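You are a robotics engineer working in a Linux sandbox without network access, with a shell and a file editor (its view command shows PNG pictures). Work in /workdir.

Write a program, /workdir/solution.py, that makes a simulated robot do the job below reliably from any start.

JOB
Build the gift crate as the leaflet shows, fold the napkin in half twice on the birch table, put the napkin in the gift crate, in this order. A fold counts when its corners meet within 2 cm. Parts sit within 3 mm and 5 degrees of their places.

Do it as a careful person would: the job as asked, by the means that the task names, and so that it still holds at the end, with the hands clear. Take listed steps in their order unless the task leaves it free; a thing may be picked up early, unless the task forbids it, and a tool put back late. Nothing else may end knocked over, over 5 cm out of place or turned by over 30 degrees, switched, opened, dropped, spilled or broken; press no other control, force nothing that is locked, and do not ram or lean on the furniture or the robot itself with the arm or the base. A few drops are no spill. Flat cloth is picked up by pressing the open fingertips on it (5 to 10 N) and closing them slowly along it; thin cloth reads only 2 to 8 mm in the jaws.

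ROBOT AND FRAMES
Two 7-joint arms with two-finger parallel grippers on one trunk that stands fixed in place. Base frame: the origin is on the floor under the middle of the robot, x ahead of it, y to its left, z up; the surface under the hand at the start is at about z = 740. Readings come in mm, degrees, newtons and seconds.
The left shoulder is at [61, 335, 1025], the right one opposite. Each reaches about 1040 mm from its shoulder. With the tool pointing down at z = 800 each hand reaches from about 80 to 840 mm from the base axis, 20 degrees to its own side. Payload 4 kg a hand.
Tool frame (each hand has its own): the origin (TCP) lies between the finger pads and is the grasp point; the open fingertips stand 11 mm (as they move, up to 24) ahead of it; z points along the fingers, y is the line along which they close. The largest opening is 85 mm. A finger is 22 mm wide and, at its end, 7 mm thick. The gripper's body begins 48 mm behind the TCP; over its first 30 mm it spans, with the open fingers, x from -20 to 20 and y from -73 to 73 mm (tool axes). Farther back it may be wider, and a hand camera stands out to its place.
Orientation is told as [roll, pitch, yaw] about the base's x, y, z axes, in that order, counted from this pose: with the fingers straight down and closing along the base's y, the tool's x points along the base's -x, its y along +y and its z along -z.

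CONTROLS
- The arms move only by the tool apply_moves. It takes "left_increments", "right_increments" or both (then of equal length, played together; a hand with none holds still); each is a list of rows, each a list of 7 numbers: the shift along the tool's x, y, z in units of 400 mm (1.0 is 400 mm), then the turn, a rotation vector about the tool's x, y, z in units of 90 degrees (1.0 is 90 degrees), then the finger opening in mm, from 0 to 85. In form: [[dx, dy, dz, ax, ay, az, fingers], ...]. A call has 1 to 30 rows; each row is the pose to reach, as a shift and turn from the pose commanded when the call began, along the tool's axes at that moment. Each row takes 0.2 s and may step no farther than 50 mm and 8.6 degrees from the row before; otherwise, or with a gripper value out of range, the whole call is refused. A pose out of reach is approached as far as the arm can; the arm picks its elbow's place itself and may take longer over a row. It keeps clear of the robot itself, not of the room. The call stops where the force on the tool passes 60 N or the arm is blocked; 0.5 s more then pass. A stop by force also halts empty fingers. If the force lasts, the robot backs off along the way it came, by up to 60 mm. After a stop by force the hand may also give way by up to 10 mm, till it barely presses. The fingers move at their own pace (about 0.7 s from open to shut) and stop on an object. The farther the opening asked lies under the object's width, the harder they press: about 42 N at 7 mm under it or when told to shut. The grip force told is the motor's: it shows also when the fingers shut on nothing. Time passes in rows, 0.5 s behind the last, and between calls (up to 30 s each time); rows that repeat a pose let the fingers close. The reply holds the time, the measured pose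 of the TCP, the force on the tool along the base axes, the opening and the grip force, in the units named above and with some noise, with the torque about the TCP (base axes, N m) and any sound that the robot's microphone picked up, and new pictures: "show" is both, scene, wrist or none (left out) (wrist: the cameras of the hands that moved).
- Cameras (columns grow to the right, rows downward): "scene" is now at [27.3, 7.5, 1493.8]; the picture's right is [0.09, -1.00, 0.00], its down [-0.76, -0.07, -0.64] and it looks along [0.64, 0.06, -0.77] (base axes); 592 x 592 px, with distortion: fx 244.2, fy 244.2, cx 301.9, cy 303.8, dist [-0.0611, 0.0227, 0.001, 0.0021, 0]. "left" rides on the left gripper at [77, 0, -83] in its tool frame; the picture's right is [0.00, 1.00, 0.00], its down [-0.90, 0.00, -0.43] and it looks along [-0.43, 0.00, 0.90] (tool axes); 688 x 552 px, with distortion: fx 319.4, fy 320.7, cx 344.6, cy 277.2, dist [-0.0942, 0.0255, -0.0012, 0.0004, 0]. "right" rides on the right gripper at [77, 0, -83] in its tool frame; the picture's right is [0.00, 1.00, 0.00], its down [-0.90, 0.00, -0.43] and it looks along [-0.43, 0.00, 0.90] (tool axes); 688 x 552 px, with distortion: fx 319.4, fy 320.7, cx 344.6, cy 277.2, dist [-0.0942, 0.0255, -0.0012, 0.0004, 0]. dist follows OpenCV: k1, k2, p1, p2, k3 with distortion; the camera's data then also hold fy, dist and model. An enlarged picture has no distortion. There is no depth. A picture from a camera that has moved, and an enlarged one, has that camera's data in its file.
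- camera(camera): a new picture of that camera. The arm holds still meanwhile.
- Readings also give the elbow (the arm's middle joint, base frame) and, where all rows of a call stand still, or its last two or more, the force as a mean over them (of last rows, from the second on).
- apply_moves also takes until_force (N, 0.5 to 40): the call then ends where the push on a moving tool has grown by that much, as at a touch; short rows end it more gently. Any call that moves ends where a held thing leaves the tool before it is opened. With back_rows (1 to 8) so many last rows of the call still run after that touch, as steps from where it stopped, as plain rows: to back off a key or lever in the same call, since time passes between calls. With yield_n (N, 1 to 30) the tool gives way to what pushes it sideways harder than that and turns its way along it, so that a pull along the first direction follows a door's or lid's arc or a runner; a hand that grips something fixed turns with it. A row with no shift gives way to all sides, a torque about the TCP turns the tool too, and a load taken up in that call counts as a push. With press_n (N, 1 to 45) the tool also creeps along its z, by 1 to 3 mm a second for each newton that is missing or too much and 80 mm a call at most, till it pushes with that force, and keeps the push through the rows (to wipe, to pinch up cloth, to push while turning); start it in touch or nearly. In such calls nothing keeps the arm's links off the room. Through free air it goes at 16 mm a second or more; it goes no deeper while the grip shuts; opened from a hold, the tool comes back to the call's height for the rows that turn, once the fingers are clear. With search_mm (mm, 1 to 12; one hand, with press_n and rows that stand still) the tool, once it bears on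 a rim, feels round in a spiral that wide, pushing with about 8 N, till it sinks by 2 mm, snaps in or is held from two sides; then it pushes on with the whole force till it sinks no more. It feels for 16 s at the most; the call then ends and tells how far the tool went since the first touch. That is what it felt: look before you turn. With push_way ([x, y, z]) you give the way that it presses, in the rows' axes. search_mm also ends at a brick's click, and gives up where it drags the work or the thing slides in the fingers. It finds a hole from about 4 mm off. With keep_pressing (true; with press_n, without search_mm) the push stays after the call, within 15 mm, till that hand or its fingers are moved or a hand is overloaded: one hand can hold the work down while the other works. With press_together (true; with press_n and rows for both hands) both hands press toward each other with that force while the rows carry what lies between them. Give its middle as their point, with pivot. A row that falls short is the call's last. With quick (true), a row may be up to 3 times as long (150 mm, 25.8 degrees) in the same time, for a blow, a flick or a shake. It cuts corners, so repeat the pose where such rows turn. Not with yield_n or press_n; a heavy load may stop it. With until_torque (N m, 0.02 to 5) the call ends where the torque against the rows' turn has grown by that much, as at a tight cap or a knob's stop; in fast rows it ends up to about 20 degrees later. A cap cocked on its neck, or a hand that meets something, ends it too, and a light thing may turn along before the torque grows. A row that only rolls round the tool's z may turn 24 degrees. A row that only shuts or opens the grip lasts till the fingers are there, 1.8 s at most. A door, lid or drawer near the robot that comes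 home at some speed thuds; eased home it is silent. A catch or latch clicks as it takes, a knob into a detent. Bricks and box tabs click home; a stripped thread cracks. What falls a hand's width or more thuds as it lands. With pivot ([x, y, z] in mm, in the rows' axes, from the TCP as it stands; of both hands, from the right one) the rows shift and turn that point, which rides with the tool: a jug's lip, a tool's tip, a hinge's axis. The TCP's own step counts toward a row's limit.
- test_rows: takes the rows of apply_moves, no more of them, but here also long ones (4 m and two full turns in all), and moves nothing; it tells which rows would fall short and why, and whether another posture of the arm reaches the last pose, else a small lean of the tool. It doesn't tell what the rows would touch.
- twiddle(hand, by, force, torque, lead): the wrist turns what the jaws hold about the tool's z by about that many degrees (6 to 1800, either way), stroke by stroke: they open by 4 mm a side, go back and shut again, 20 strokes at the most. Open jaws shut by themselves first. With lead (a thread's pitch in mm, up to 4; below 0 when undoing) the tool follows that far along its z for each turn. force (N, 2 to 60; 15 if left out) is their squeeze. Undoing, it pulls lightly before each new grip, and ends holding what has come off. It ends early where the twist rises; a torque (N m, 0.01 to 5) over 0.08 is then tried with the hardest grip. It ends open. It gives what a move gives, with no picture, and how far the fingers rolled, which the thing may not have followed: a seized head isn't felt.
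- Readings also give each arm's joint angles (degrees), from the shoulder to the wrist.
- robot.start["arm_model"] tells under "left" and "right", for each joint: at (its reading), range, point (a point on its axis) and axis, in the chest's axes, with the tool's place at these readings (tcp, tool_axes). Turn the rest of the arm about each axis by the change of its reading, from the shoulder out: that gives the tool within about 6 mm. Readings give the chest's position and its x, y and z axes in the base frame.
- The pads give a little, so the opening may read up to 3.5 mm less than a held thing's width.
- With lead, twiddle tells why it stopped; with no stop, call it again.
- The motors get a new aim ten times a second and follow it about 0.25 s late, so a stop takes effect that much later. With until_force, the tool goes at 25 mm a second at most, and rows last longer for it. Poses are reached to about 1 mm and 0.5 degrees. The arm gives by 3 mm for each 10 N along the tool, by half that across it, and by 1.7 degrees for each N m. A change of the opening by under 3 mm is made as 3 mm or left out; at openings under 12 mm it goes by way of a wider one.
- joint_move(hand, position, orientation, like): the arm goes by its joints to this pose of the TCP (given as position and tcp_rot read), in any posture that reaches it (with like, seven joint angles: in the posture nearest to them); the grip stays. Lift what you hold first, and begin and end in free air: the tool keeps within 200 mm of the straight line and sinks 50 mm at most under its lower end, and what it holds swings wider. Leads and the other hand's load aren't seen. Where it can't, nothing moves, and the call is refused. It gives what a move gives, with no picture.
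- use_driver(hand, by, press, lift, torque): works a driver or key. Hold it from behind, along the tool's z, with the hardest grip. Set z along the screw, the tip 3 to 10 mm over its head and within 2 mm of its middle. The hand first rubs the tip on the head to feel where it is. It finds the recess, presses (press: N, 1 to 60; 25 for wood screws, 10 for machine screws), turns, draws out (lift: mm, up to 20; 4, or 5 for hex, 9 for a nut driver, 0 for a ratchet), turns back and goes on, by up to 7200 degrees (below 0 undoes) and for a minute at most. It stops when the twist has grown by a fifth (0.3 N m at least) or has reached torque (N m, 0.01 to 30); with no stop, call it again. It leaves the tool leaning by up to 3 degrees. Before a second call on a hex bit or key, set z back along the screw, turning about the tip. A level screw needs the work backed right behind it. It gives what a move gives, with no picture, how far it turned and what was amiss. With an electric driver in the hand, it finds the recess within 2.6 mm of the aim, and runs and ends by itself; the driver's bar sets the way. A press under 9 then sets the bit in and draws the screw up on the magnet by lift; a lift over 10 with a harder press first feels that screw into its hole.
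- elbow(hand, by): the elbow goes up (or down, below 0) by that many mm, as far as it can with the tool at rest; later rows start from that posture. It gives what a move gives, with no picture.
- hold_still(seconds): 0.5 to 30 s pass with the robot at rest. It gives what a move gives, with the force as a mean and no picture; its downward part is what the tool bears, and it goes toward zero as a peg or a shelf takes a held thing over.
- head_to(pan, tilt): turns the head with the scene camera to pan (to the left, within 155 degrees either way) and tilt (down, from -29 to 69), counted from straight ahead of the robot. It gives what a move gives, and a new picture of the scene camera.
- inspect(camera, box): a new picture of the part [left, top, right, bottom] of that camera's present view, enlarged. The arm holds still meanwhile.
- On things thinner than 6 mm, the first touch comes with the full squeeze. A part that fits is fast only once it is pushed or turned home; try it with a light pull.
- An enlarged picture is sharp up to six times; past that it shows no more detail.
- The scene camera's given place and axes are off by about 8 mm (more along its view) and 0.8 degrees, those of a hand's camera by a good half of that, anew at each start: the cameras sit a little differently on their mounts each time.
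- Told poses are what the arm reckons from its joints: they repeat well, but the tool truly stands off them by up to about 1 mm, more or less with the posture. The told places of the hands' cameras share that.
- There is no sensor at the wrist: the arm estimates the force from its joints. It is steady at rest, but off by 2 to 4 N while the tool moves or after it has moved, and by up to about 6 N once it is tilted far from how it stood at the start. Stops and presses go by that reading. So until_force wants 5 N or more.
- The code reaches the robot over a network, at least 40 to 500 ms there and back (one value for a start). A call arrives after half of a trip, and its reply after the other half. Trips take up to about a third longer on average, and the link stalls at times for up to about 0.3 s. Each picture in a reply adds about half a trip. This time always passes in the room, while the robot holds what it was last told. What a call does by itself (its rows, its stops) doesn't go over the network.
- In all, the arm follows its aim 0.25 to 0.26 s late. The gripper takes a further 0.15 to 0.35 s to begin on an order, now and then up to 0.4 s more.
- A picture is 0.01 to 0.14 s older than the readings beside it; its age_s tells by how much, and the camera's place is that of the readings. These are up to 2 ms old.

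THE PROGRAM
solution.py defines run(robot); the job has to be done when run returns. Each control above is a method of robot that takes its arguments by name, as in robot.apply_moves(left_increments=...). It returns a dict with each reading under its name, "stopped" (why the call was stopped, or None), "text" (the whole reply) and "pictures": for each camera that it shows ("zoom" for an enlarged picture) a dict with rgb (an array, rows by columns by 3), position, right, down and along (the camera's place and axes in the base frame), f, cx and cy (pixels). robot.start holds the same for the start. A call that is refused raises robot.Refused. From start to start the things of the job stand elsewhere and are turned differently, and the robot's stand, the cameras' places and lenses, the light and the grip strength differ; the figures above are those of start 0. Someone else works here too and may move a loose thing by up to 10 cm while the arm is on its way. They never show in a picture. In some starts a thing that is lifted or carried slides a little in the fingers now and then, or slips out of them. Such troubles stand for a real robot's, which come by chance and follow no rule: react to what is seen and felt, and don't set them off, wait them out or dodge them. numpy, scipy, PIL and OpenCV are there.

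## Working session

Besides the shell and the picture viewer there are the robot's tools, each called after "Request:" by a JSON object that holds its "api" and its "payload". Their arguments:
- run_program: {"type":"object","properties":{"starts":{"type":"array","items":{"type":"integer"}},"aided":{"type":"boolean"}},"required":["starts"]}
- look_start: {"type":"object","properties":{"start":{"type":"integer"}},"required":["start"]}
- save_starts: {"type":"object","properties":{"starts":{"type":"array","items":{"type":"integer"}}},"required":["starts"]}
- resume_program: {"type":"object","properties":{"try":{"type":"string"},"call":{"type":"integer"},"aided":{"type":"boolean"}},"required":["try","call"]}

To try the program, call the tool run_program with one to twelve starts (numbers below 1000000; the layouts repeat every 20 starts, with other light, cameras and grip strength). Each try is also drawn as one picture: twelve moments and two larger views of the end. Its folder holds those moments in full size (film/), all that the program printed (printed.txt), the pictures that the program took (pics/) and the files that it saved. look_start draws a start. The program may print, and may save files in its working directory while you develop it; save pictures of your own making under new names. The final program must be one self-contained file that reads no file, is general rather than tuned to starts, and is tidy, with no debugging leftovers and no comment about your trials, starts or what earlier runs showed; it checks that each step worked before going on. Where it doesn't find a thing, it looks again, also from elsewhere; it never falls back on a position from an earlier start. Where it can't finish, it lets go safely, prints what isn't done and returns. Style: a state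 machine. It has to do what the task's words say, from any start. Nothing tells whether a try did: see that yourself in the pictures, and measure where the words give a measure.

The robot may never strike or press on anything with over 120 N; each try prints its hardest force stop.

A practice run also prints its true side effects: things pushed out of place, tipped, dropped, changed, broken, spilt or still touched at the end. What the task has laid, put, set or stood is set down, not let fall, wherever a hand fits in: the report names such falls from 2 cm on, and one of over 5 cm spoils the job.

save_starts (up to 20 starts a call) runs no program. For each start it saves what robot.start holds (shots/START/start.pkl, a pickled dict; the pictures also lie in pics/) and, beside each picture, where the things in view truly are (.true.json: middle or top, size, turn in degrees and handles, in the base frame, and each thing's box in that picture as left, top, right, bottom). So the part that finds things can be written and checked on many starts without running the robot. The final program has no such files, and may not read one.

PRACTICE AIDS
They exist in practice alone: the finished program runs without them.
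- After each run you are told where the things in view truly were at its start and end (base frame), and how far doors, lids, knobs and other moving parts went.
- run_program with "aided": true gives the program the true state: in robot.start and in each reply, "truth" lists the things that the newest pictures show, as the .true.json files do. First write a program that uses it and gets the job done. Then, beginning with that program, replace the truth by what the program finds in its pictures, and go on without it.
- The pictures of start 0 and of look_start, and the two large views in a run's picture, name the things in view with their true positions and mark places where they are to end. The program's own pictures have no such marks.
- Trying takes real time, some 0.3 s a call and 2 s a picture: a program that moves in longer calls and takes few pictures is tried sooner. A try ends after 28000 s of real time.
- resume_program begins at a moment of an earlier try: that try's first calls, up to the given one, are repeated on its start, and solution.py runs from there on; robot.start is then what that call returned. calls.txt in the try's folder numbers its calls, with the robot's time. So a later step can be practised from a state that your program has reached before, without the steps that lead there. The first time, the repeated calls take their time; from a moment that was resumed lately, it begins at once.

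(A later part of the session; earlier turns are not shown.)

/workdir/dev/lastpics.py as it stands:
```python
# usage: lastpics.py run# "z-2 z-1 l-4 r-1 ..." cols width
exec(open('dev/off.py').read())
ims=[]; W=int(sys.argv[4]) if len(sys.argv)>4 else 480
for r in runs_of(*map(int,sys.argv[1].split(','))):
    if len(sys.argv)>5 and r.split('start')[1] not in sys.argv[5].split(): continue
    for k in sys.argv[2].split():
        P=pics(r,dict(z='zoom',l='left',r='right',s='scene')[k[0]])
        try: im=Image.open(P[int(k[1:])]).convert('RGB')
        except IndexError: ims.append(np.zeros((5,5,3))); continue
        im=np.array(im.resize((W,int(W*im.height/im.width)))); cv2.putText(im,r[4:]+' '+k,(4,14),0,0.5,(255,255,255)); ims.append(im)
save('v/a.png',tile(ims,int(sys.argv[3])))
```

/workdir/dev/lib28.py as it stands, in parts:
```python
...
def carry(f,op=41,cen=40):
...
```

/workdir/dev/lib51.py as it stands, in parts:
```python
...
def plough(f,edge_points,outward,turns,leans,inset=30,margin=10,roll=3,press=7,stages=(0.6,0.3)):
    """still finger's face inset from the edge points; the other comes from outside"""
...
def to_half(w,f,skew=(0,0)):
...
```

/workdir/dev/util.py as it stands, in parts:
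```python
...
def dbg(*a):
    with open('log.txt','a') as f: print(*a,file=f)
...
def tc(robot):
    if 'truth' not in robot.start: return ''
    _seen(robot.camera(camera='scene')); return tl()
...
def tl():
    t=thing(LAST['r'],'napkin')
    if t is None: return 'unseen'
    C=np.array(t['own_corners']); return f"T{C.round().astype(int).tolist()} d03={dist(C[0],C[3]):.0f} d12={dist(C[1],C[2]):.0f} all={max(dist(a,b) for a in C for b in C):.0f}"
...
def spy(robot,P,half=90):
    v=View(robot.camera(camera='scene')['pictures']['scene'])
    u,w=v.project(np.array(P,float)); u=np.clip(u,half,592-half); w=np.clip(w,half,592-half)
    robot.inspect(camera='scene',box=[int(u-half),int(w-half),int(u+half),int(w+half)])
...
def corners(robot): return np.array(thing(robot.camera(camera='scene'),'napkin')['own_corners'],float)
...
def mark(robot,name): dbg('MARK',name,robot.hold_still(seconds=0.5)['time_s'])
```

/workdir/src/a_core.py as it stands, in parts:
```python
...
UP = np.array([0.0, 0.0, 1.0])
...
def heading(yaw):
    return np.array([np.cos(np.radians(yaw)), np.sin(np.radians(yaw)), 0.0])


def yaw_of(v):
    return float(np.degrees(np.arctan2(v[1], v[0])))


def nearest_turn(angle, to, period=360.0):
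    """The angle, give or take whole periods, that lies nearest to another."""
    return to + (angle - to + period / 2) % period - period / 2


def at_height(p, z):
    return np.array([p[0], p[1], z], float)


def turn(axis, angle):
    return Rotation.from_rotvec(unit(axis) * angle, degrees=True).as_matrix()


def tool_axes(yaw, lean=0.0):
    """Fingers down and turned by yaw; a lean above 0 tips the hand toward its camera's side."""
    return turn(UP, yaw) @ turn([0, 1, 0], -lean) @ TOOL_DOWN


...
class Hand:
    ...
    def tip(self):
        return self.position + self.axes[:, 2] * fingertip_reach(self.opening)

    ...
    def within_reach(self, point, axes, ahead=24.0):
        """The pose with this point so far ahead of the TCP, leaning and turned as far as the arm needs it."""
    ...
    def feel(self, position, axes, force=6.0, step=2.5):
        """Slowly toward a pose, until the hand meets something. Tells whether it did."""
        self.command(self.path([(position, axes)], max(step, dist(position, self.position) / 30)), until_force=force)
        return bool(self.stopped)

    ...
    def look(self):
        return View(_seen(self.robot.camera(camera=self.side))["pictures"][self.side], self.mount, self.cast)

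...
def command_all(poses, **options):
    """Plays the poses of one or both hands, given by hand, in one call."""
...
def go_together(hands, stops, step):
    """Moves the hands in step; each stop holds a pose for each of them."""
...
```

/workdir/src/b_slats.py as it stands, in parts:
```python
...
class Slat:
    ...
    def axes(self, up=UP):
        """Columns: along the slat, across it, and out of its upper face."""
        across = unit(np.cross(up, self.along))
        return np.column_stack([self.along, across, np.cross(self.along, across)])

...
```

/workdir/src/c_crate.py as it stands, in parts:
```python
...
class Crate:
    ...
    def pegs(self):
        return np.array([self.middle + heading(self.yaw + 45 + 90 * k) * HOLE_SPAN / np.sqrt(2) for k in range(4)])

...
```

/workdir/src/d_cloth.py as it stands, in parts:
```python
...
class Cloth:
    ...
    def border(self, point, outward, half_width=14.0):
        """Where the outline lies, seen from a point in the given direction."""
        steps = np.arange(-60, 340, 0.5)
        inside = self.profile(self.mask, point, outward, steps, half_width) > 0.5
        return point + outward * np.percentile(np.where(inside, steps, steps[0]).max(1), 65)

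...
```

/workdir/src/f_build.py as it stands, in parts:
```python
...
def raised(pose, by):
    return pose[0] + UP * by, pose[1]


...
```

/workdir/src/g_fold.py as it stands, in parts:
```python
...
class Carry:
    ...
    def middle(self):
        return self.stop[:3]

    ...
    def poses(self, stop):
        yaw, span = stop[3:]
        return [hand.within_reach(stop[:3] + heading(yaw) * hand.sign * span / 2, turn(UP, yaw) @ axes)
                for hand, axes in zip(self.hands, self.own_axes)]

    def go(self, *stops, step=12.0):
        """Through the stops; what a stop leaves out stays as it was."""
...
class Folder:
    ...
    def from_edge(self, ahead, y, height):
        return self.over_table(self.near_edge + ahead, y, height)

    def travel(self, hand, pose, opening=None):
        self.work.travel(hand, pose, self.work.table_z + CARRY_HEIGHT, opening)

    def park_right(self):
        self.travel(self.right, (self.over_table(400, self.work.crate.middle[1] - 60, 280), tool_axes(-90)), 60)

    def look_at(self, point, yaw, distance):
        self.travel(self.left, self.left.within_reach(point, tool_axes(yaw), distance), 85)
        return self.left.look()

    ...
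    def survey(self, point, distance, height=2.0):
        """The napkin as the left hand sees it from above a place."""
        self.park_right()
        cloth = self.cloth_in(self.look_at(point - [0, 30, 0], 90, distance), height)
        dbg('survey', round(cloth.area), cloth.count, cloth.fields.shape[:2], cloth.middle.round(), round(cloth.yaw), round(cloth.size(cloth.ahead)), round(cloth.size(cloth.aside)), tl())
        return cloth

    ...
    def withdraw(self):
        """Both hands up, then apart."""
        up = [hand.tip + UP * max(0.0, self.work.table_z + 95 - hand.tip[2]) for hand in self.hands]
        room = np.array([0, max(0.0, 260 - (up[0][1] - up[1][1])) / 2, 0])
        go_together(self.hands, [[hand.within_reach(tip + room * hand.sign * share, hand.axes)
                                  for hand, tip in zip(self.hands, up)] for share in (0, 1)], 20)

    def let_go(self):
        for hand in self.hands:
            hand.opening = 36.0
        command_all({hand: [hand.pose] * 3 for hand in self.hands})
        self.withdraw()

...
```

```bash
cd /workdir && bash dev/mark 93 && cat >> dev/lib51.py <<'E'
def fold2b(f,robot,inset=30,near=12,height=25,over=0,peak=130,tau=45,opening=36,away=(35,5),leans=(-5,14),look=False):
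    cloth=f.survey(f.from_edge(190,f.fold_lane,0),260,3); ahead,aside=cloth.ahead,cloth.aside; mark(robot,'half')
    C=corners(robot); dbg('HALF',tl(),(C[0]-C[3])[:2],(C[1]-C[2])[:2])
    def far_end(s): return cloth.border(cloth.border(cloth.middle+aside*s*125,ahead)-ahead*14,aside*s,8)
    R=(C[1]+C[2])/2; Lf=(C[0]+C[3])/2; dx=max(C[1,0],C[2,0])+near-R[0]
    near_r=at_height(R+ahead*dx,743); near_l=at_height(Lf+ahead*dx,743); far_r,far_l=far_end(-1),far_end(1)+aside*6
    plough(f,[near_r,far_r],-aside,(0,0),leans,inset=inset); c=f.carry
    yaw1=nearest_turn(yaw_of(near_l-far_l),c.yaw); a=c.middle.copy(); b=near_l-heading(yaw1)*c.span/2-aside*(inset-4-over); peak+=30-inset
    own=c.own_axes[0]; poses=[]
    for s,h,t in ((0.04,30,0),(0.25,90,0),(0.5,peak,0.3),(0.6,peak-8,0.6),(0.8,75,1),(0.93,max(35,height+10),1),(1,height,1)):
        c.own_axes[0]=turn([1,0,0],tau*t)@own
        c.stop=np.array([*at_height(a+(b-a)*s,740+h),c.yaw+(yaw1-c.yaw)*s,c.span]); poses.append(c.poses(c.stop))
    go_together(f.hands,poses,12); dbg('over',[h.width for h in f.hands],f.left.axes[:,2],f.left.tip.round(),tc(robot))
    if look: spy(robot,f.left.tip,50); f.left.look()
    for h in f.hands: h.opening=opening
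    command_all({h:[h.pose]*3 for h in f.hands}); dbg('opened',tc(robot))
    if look: f.left.look()
    go_together(f.hands,[[h.within_reach(h.tip+aside*d[0]+UP*d[1],h.axes) for h,d in zip(f.hands,(away,(20,25)))]],10); dbg('away',tc(robot))
    f.withdraw(); dbg('QUARTER',tc(robot))
E
cat > dev/e49.py <<'E'
@resumed
def run(w,f,robot):
    f.fold_lane=max(w.crate.pegs()[:,1].max()+225,230)
    fold2b(f,robot,look=True,**V)
    f.survey(f.carry.middle-[0,50,0],200,5)
E
grep -n "def restore" -A3 dev/util.py | head -3; ls runs | tail -14; grep -E "^(mount|cast|edges|tray)" runs/093_start169/log.txt
```

```text
runs/093_start160: built=6 flat=65 half=94 quarter=123 
runs/093_start162: built=4 flat=65 half=94 quarter=120 
runs/093_start163: built=5 flat=70 half=95 quarter=121 
runs/093_start165: built=6 
runs/093_start166: built=5 flat=69 half=94 quarter=122 
runs/093_start167: built=6 flat=69 half=95 quarter=123 
runs/093_start169: built=5 flat=72 half=96 quarter=124 
runs/093_start170: built=5 flat=75 half=104 quarter=129 
runs/093_start171: built=5 flat=69 half=98 
runs/093_start172: built=6 flat=71 half=100 quarter=128 
runs/093_start174: built=4 flat=65 half=94 quarter=119 
runs/093_start176: built=5 flat=73 half=102 quarter=127 
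32:def restore(robot,built=0):
33-    w=Work(robot); w.built=built
34-    c=thing(robot.camera(camera='scene'),'gift crate')
091_start132
092_start132
093_start160
093_start162
093_start163
093_start165
093_start166
093_start167
093_start169
093_start170
093_start171
093_start172
093_start174
093_start176
mount L [-6.27  2.99  0.67  0.7   0.1   0.48] 0.30726486444473267
cast [-0.01 -0.08]
edges 254.0 536.0 251.0
tray [674.68 350.18 756.  ] -16.5 0.716779603276934 cloth [ 4.06 -3.49  6.  ] 0.17405862656833193 23135.0
```

```bash
cd /workdir && sed -i 's/away=(35,5),leans=(-5,14)/away=(35,5),leans=(-11,7)/' dev/lib51.py && bash dev/rs e49 093_start169 "V=dict()"
```

```text
(no output)
```

Request:
{"api": "resume_program", "payload": {"try": "093_start169", "call": 96, "aided": true}}

```text
start 169: the program ran to its end; ended at 282 s after 39 calls; force stops 0; side effects: none; picture: runs/094_start169/film.png
truly, at the start (base frame, mm): gift crate middle [464.0, -178.0, 770.0], turned -96.0 degrees; purple slat middle [292.0, -474.0, 752.0], turned -88.0 degrees; purple slat middle [327.0, -475.0, 752.0], turned -88.0 degrees; orange slat middle [505.0, -467.0, 752.0], turned -88.0 degrees; orange slat middle [540.0, -468.0, 752.0], turned -88.0 degrees; purple slat middle [363.0, -476.0, 752.0], turned -88.0 degrees; purple slat middle [398.0, -470.0, 752.0], turned -88.0 degrees; orange slat middle [576.0, -469.0, 752.0], turned -88.0 degrees; orange slat middle [743.0, -466.0, 744.0], turned -65.0 degrees; purple slat middle [434.0, -471.0, 752.0], turned -88.0 degrees; purple slat middle [469.0, -472.0, 752.0], turned -88.0 degrees; napkin middle [674.0, 353.0, 759.0], its own corners [[627.0, 463.0, 745.0], [572.0, 290.0, 756.0], [717.0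, 239.0, 745.0], [778.0, 410.0, 745.0]], 30% lying open; birch table top [548.0, -50.0, 740.0], turned -90.0 degrees; gift crate top [464.0, -178.0, 751.0], turned -96.0 degrees; slat board middle [451.0, -471.0, 744.0], turned -88.0 degrees; crate leaflet middle [718.0, -94.0, 873.0], turned -90.0 degrees
truly, at the end (base frame, mm): gift crate middle [464.0, -178.0, 770.0], turned -96.0 degrees; purple slat middle [292.0, -474.0, 752.0], turned -88.0 degrees; purple slat middle [327.0, -475.0, 752.0], turned -88.0 degrees; orange slat middle [505.0, -467.0, 752.0], turned -88.0 degrees; orange slat middle [540.0, -468.0, 752.0], turned -88.0 degrees; purple slat middle [363.0, -476.0, 752.0], turned -88.0 degrees; purple slat middle [398.0, -470.0, 752.0], turned -88.0 degrees; orange slat middle [576.0, -469.0, 752.0], turned -88.0 degrees; orange slat middle [743.0, -466.0, 744.0], turned -65.0 degrees; purple slat middle [434.0, -471.0, 752.0], turned -88.0 degrees; purple slat middle [469.0, -472.0, 752.0], turned -88.0 degrees; napkin middle [451.0, 320.0, 744.0], its own corners [[377.0, 394.0, 741.0], [376.0, 398.0, 755.0], [383.0, 388.0, 756.0], [376.0, 389.0, 741.0]], 26% lying open; birch table top [548.0, -50.0, 740.0], turned -90.0 degrees; gift crate top [464.0, -178.0, 751.0], turned -96.0 degrees; napkin tray middle [675.0, 351.0, 748.0], turned -107.0 degrees; slat board middle [451.0, -471.0, 744.0], turned -88.0 degrees
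```

```bash
cd /workdir; bash dev/sh 94 "VAR|HALF|plough|over|opened|away|QUARTER|int" 200; ls runs/094*/pics; rm -f v/a.png; python3 dev/lastpics.py 94 "l-3 l-2 l-1" 3 600
```

```text
## runs/094_start169
HALF T[379,395|368,77|375,74|376,388] d03=8 d12=8 all=321 [3 7] [-7 3]
plough [4.3,2.6] [389.8,100.4,743.4|509.7,98.8,742.2] T[378,394|373,100|381,100|376,388] d03=6 d12=8 all=294
over [4,2.6] [ 0.15 -0.67 -0.72] [392 364 765] T[378,394|375,365,765|383,362,763|376,389] d03=5 d12=9 all=39
opened T[378,394|386,369,777|393,369,773|376,389] d03=5 d12=8 all=44
away T[377,394|376,398,755|383,388,756|376,389] d03=5 d12=12 all=17
QUARTER T[377,394|376,398,755|383,388,756|376,389] d03=5 d12=12 all=17
124_scene.json
124_scene.png
127_left.json
127_left.png
129_scene.json
129_scene.png
146_scene.json
146_scene.png
149_scene.json
149_scene.png
150_scene.json
150_scene.png
151_zoom.json
151_zoom.png
152_left.json
152_left.png
154_scene.json
154_scene.png
155_left.json
155_left.png
157_scene.json
157_scene.png
159_scene.json
159_scene.png
164_left.json
164_left.png
```

View /workdir/v/a.png

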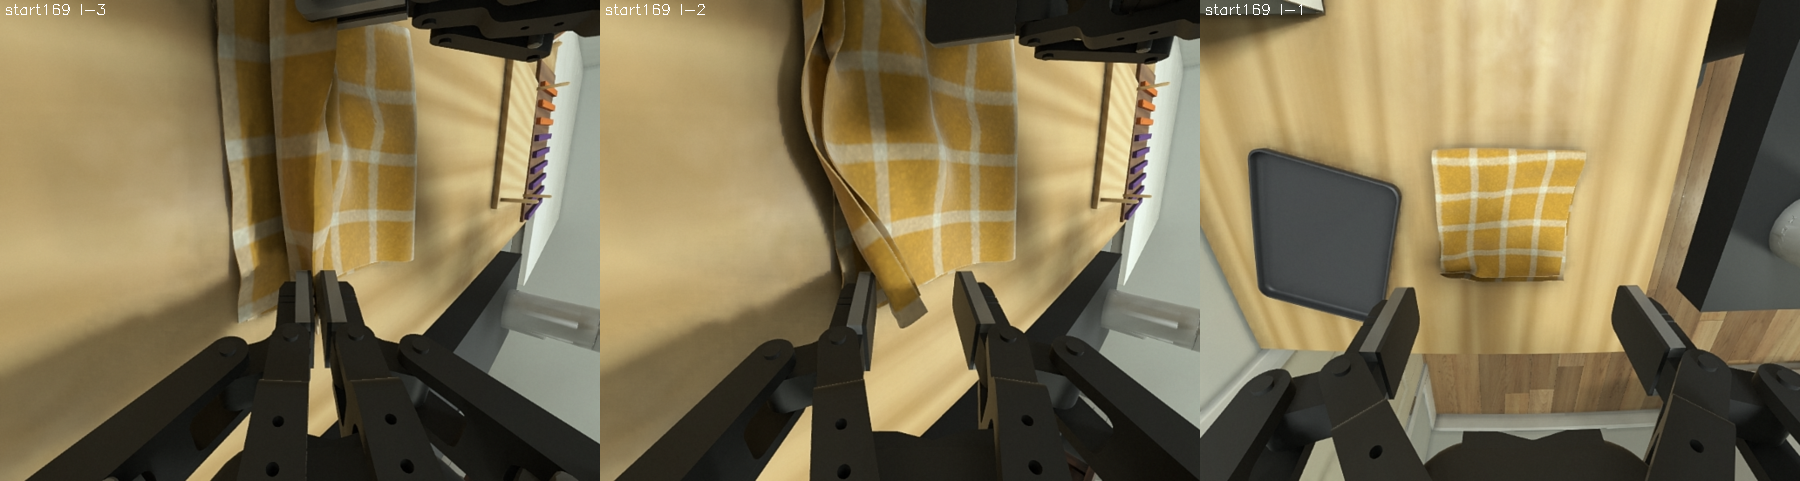

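```bash
cd /workdir && for e in 44 45 46 47; do echo "# e$e"; cat dev/e$e.py | cut -c1-240; done; for r in 88 89 90 91 92; do bash dev/sh $r "plough|pat|pressing|IN|down|over|QUARTER|crimp|open|push|rel|left|after|start" 150; done
```

```text
# e44
@resumed
def run(w,f,robot):
    C=corners(robot); L=f.left
    pat(f,L,[C[1]+[14,-8,0]]); dbg('pat',tc(robot))
    pat(f,L,[C[1]+[14,-20,0]]); dbg('pat',tc(robot))
    pat(f,L,[C[1]+[14,-32,0]]); dbg('pat',tc(robot))
    transfer(f,robot)
# e45
@resumed
def run(w,f,robot):
    zfold(f,robot); transfer2(f,robot)
# e46
@resumed
def run(w,f,robot):
    hang2(f,robot); transfer3(f,robot)
# e47
@resumed
def run(w,f,robot):
    C=corners(robot); L=f.left; F=C[1].copy(); F[2]=745
    sideview(f,F+[0,-10,0],90,50)
    longpat(f,L,F+[10,-8,0],180,25)
    sideview(f,F+[0,-10,0],90,50)
    plough1(f,L,F+[14,4,0],heading(90),180,inset=30)
    L.grip(40); L.rise(830); dbg('crimped',tc(robot))
    sideview(f,F+[0,-10,0],90,50)
    longpat(f,L,F+[10,-20,0],180,1)
    sideview(f,F+[0,-10,0],90,50)
## runs/088_start132
plough [2.8,4.1] [513.2,97.4,741.8|390.7,105.5] T[380,391|379,106|386,106|376,385] d03=7 d12=8 all=285
over T[378,392|377,366,749|384,367,747|375,384] d03=9 d12=7 all=27
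open T[380,394|382,363,763|386,356,748|377,386] d03=9 d12=17 all=39
pushed T[381,400|379,390,756|387,374|378,391] d03=10 d12=22 all=27
pushed T[382,419|380,409,756|389,394|379,411] d03=9 d12=21 all=26
pushed T[382,440|381,430,756|389,414|379,431] d03=10 d12=22 all=27
left T[382,439|380,431,756|390,425,757|379,431] d03=9 d12=12 all=23
## runs/089_start132
pat T[380,438|386,428,750|393,424,754|378,429] d03=9 d12=9 all=23
pat T[380,438|386,428,750|392,424,754|378,429] d03=9 d12=8 all=23
pat T[380,438|386,428,750|392,424,754|378,429] d03=9 d12=8 all=23
plough [6.9,8] [412.2,413.5,745|402,310.4,742.2] T[409,438|406,433,758|420,436,765|410,428] d03=10 d12=16 all=28
down T[419,-129,758|414,-135,771|427,-129,779|421,-137,753] d03=10 d12=16 all=28
IN T[404,-125,753|398,-130,764|409,-134,774|419,-135,751] d03=18 d12=15 all=25 [ 473 -202 751] 3
## runs/090_start132
plough [4.8,3.6] [513.2,96.6,741.9|390.6,105.6,741.7] T[378,394|373,106|382,106|374,387] d03=8 d12=9 all=288
over T[349,92|358,126,748|367,126,747|377,81] d03=30 d12=9 all=49
left T[348,90|362,114,747|368,119|376,78] d03=30 d12=9 all=42
plough [2.8,4.3] [389.6,238.6,742.5|389.8,119.6] T[387,97,751|387,113,766|390,115,753|388,95,767] d03=16 d12=13 all=24
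down T[425,-288,764|424,-272,783|425,-271,769|425,-294,779] d03=16 d12=14 all=25
IN T[414,-293,758|407,-273,771|418,-273,765|423,-303,770] d03=18 d12=13 all=34 [ 473 -202 751] 3
## runs/091_start132
QUARTER T[296,217|327,205|307,224|306,214] d03=10 d12=28 all=33
plough [3.2,10.4] [432.8,353.1,743.9|432.9,231.7,742.5] T[294,222|320,212|301,233|299,223] d03=5 d12=28 all=28
IN T[305,215|449,254|279,299|269,286] d03=80 d12=176 all=183
## runs/092_start132
pressing T[378,441|377,435,755|391,421|376,431] d03=10 d12=23 all=24
pat 25 T[378,441|376,433,756|388,426,754|375,431] d03=10 d12=14 all=22
plough1 4.8 T[379,411|382,409,778|391,409,774|390,409,748] d03=12 d12=10 all=34
crimped T[382,416|376,435,768|389,415,778|386,415,750] d03=7 d12=26 all=35
pressing T[381,407|373,437,752|391,418,747|387,413] d03=9 d12=27 all=33
pat 1 T[380,407|371,439,746|381,424,759|383,410,747] d03=7 d12=22 all=34
```

```bash
cd /workdir && cat >> dev/lib51.py <<'E'
def patF(f,robot,inward,offsets,yaw=180,force=8,z=0):
    """pats near the corner; inward=(vector across the curl, vector along it)"""
    L=f.left
    for k,(a,b) in enumerate(offsets):
        C=corners(robot); top=C[np.argsort(C[:,2])[-2:]]
        p=top.mean(0); p=p+inward[0]*(a+min((top-p)@inward[0]))+inward[1]*b
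        pose=L.within_reach(at_height(p,f.work.table_z+z),tool_axes(yaw))
        if k==0: f.travel(L,raised(pose,45),0)
        else: L.go(raised(pose,35))
        L.go(raised(pose,22)); L.feel(*raised(pose,-8),force); L.go(raised(pose,35),step=15); dbg('pat',a,b,tc(robot))
def transfer5(f,robot,flip,fin=16,height=8,inset=30,leans=(8,-10),roll=4):
    C=corners(robot); cloth=f.survey(at_height(C.mean(0)+[75,-70,0],740),200,5); ahead,aside=cloth.ahead,cloth.aside; mark(robot,'quarter')
    x=C[:,0]; F=np.array([x.max()-4,np.median(C[:,1])-fin,743])
    P=cloth.border(cloth.border(cloth.middle-ahead*55,-aside)+aside*15,-ahead,8)-ahead*3
    plough(f,[F,P],-ahead,(180,-180),leans,inset=inset,margin=13,roll=roll); c=f.carry; m=c.middle.copy(); m[1]=min(m[1],300)
    def at(a,h): return (at_height(m+ahead*a,740+h),)
    c.go((c.middle+ahead*10+UP*30,),at(80,120),at(100,185))
    if flip:
        c.go(at(-45,185),at(-45,135),at(-28,108),at(15,72),at(60,35),at(80,height)); dbg('down',tc(robot))
        for h in f.hands: h.opening=36
        command_all({h:[h.pose]*3 for h in f.hands})
        go_together(f.hands,[[h.within_reach(h.tip+ahead*22+UP*15,h.axes) for h in f.hands]],10); f.withdraw()
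    else:
        c.go(at(110,140),at(93,112),at(48,75),at(3,35),at(-12,height)); dbg('down',tc(robot)); f.let_go()
    dbg('IN',tc(robot)); f.park_right(); f.look_at(at_height(corners(robot).mean(0),745),90,90)
    return (-ahead if flip else ahead),-aside
E
cat > dev/e50.py <<'E'
@scratch
def run(w,f,robot):
    k=[0,1,2,3,6,7,9,10,11,12,14,16].index(w.layout)
    V=[dict(tau=0,height=20,away=(25,15)),dict(tau=30,height=20),dict(tau=0,height=20,away=(25,15),inset=40)][k%3]
    T=[dict(flip=True,fin=14),dict(flip=False,fin=14,height=18),dict(flip=True,fin=38),dict(flip=False,fin=38,height=18)][k//3]
    dbg('VAR',w.layout,V,T)
    to_half(w,f); fold2b(f,robot,over=2,**V)
    f.park_right(); patF(f,robot,(heading(-90),heading(0)),[(6,10)])
    inward=transfer5(f,robot,**T)
    patF(f,robot,inward,[(6,10),(22,10)],yaw=90); f.look_at(at_height(corners(robot).mean(0),745),90,90)
E
bash dev/var e50 ""
```

```text
(no output)
```

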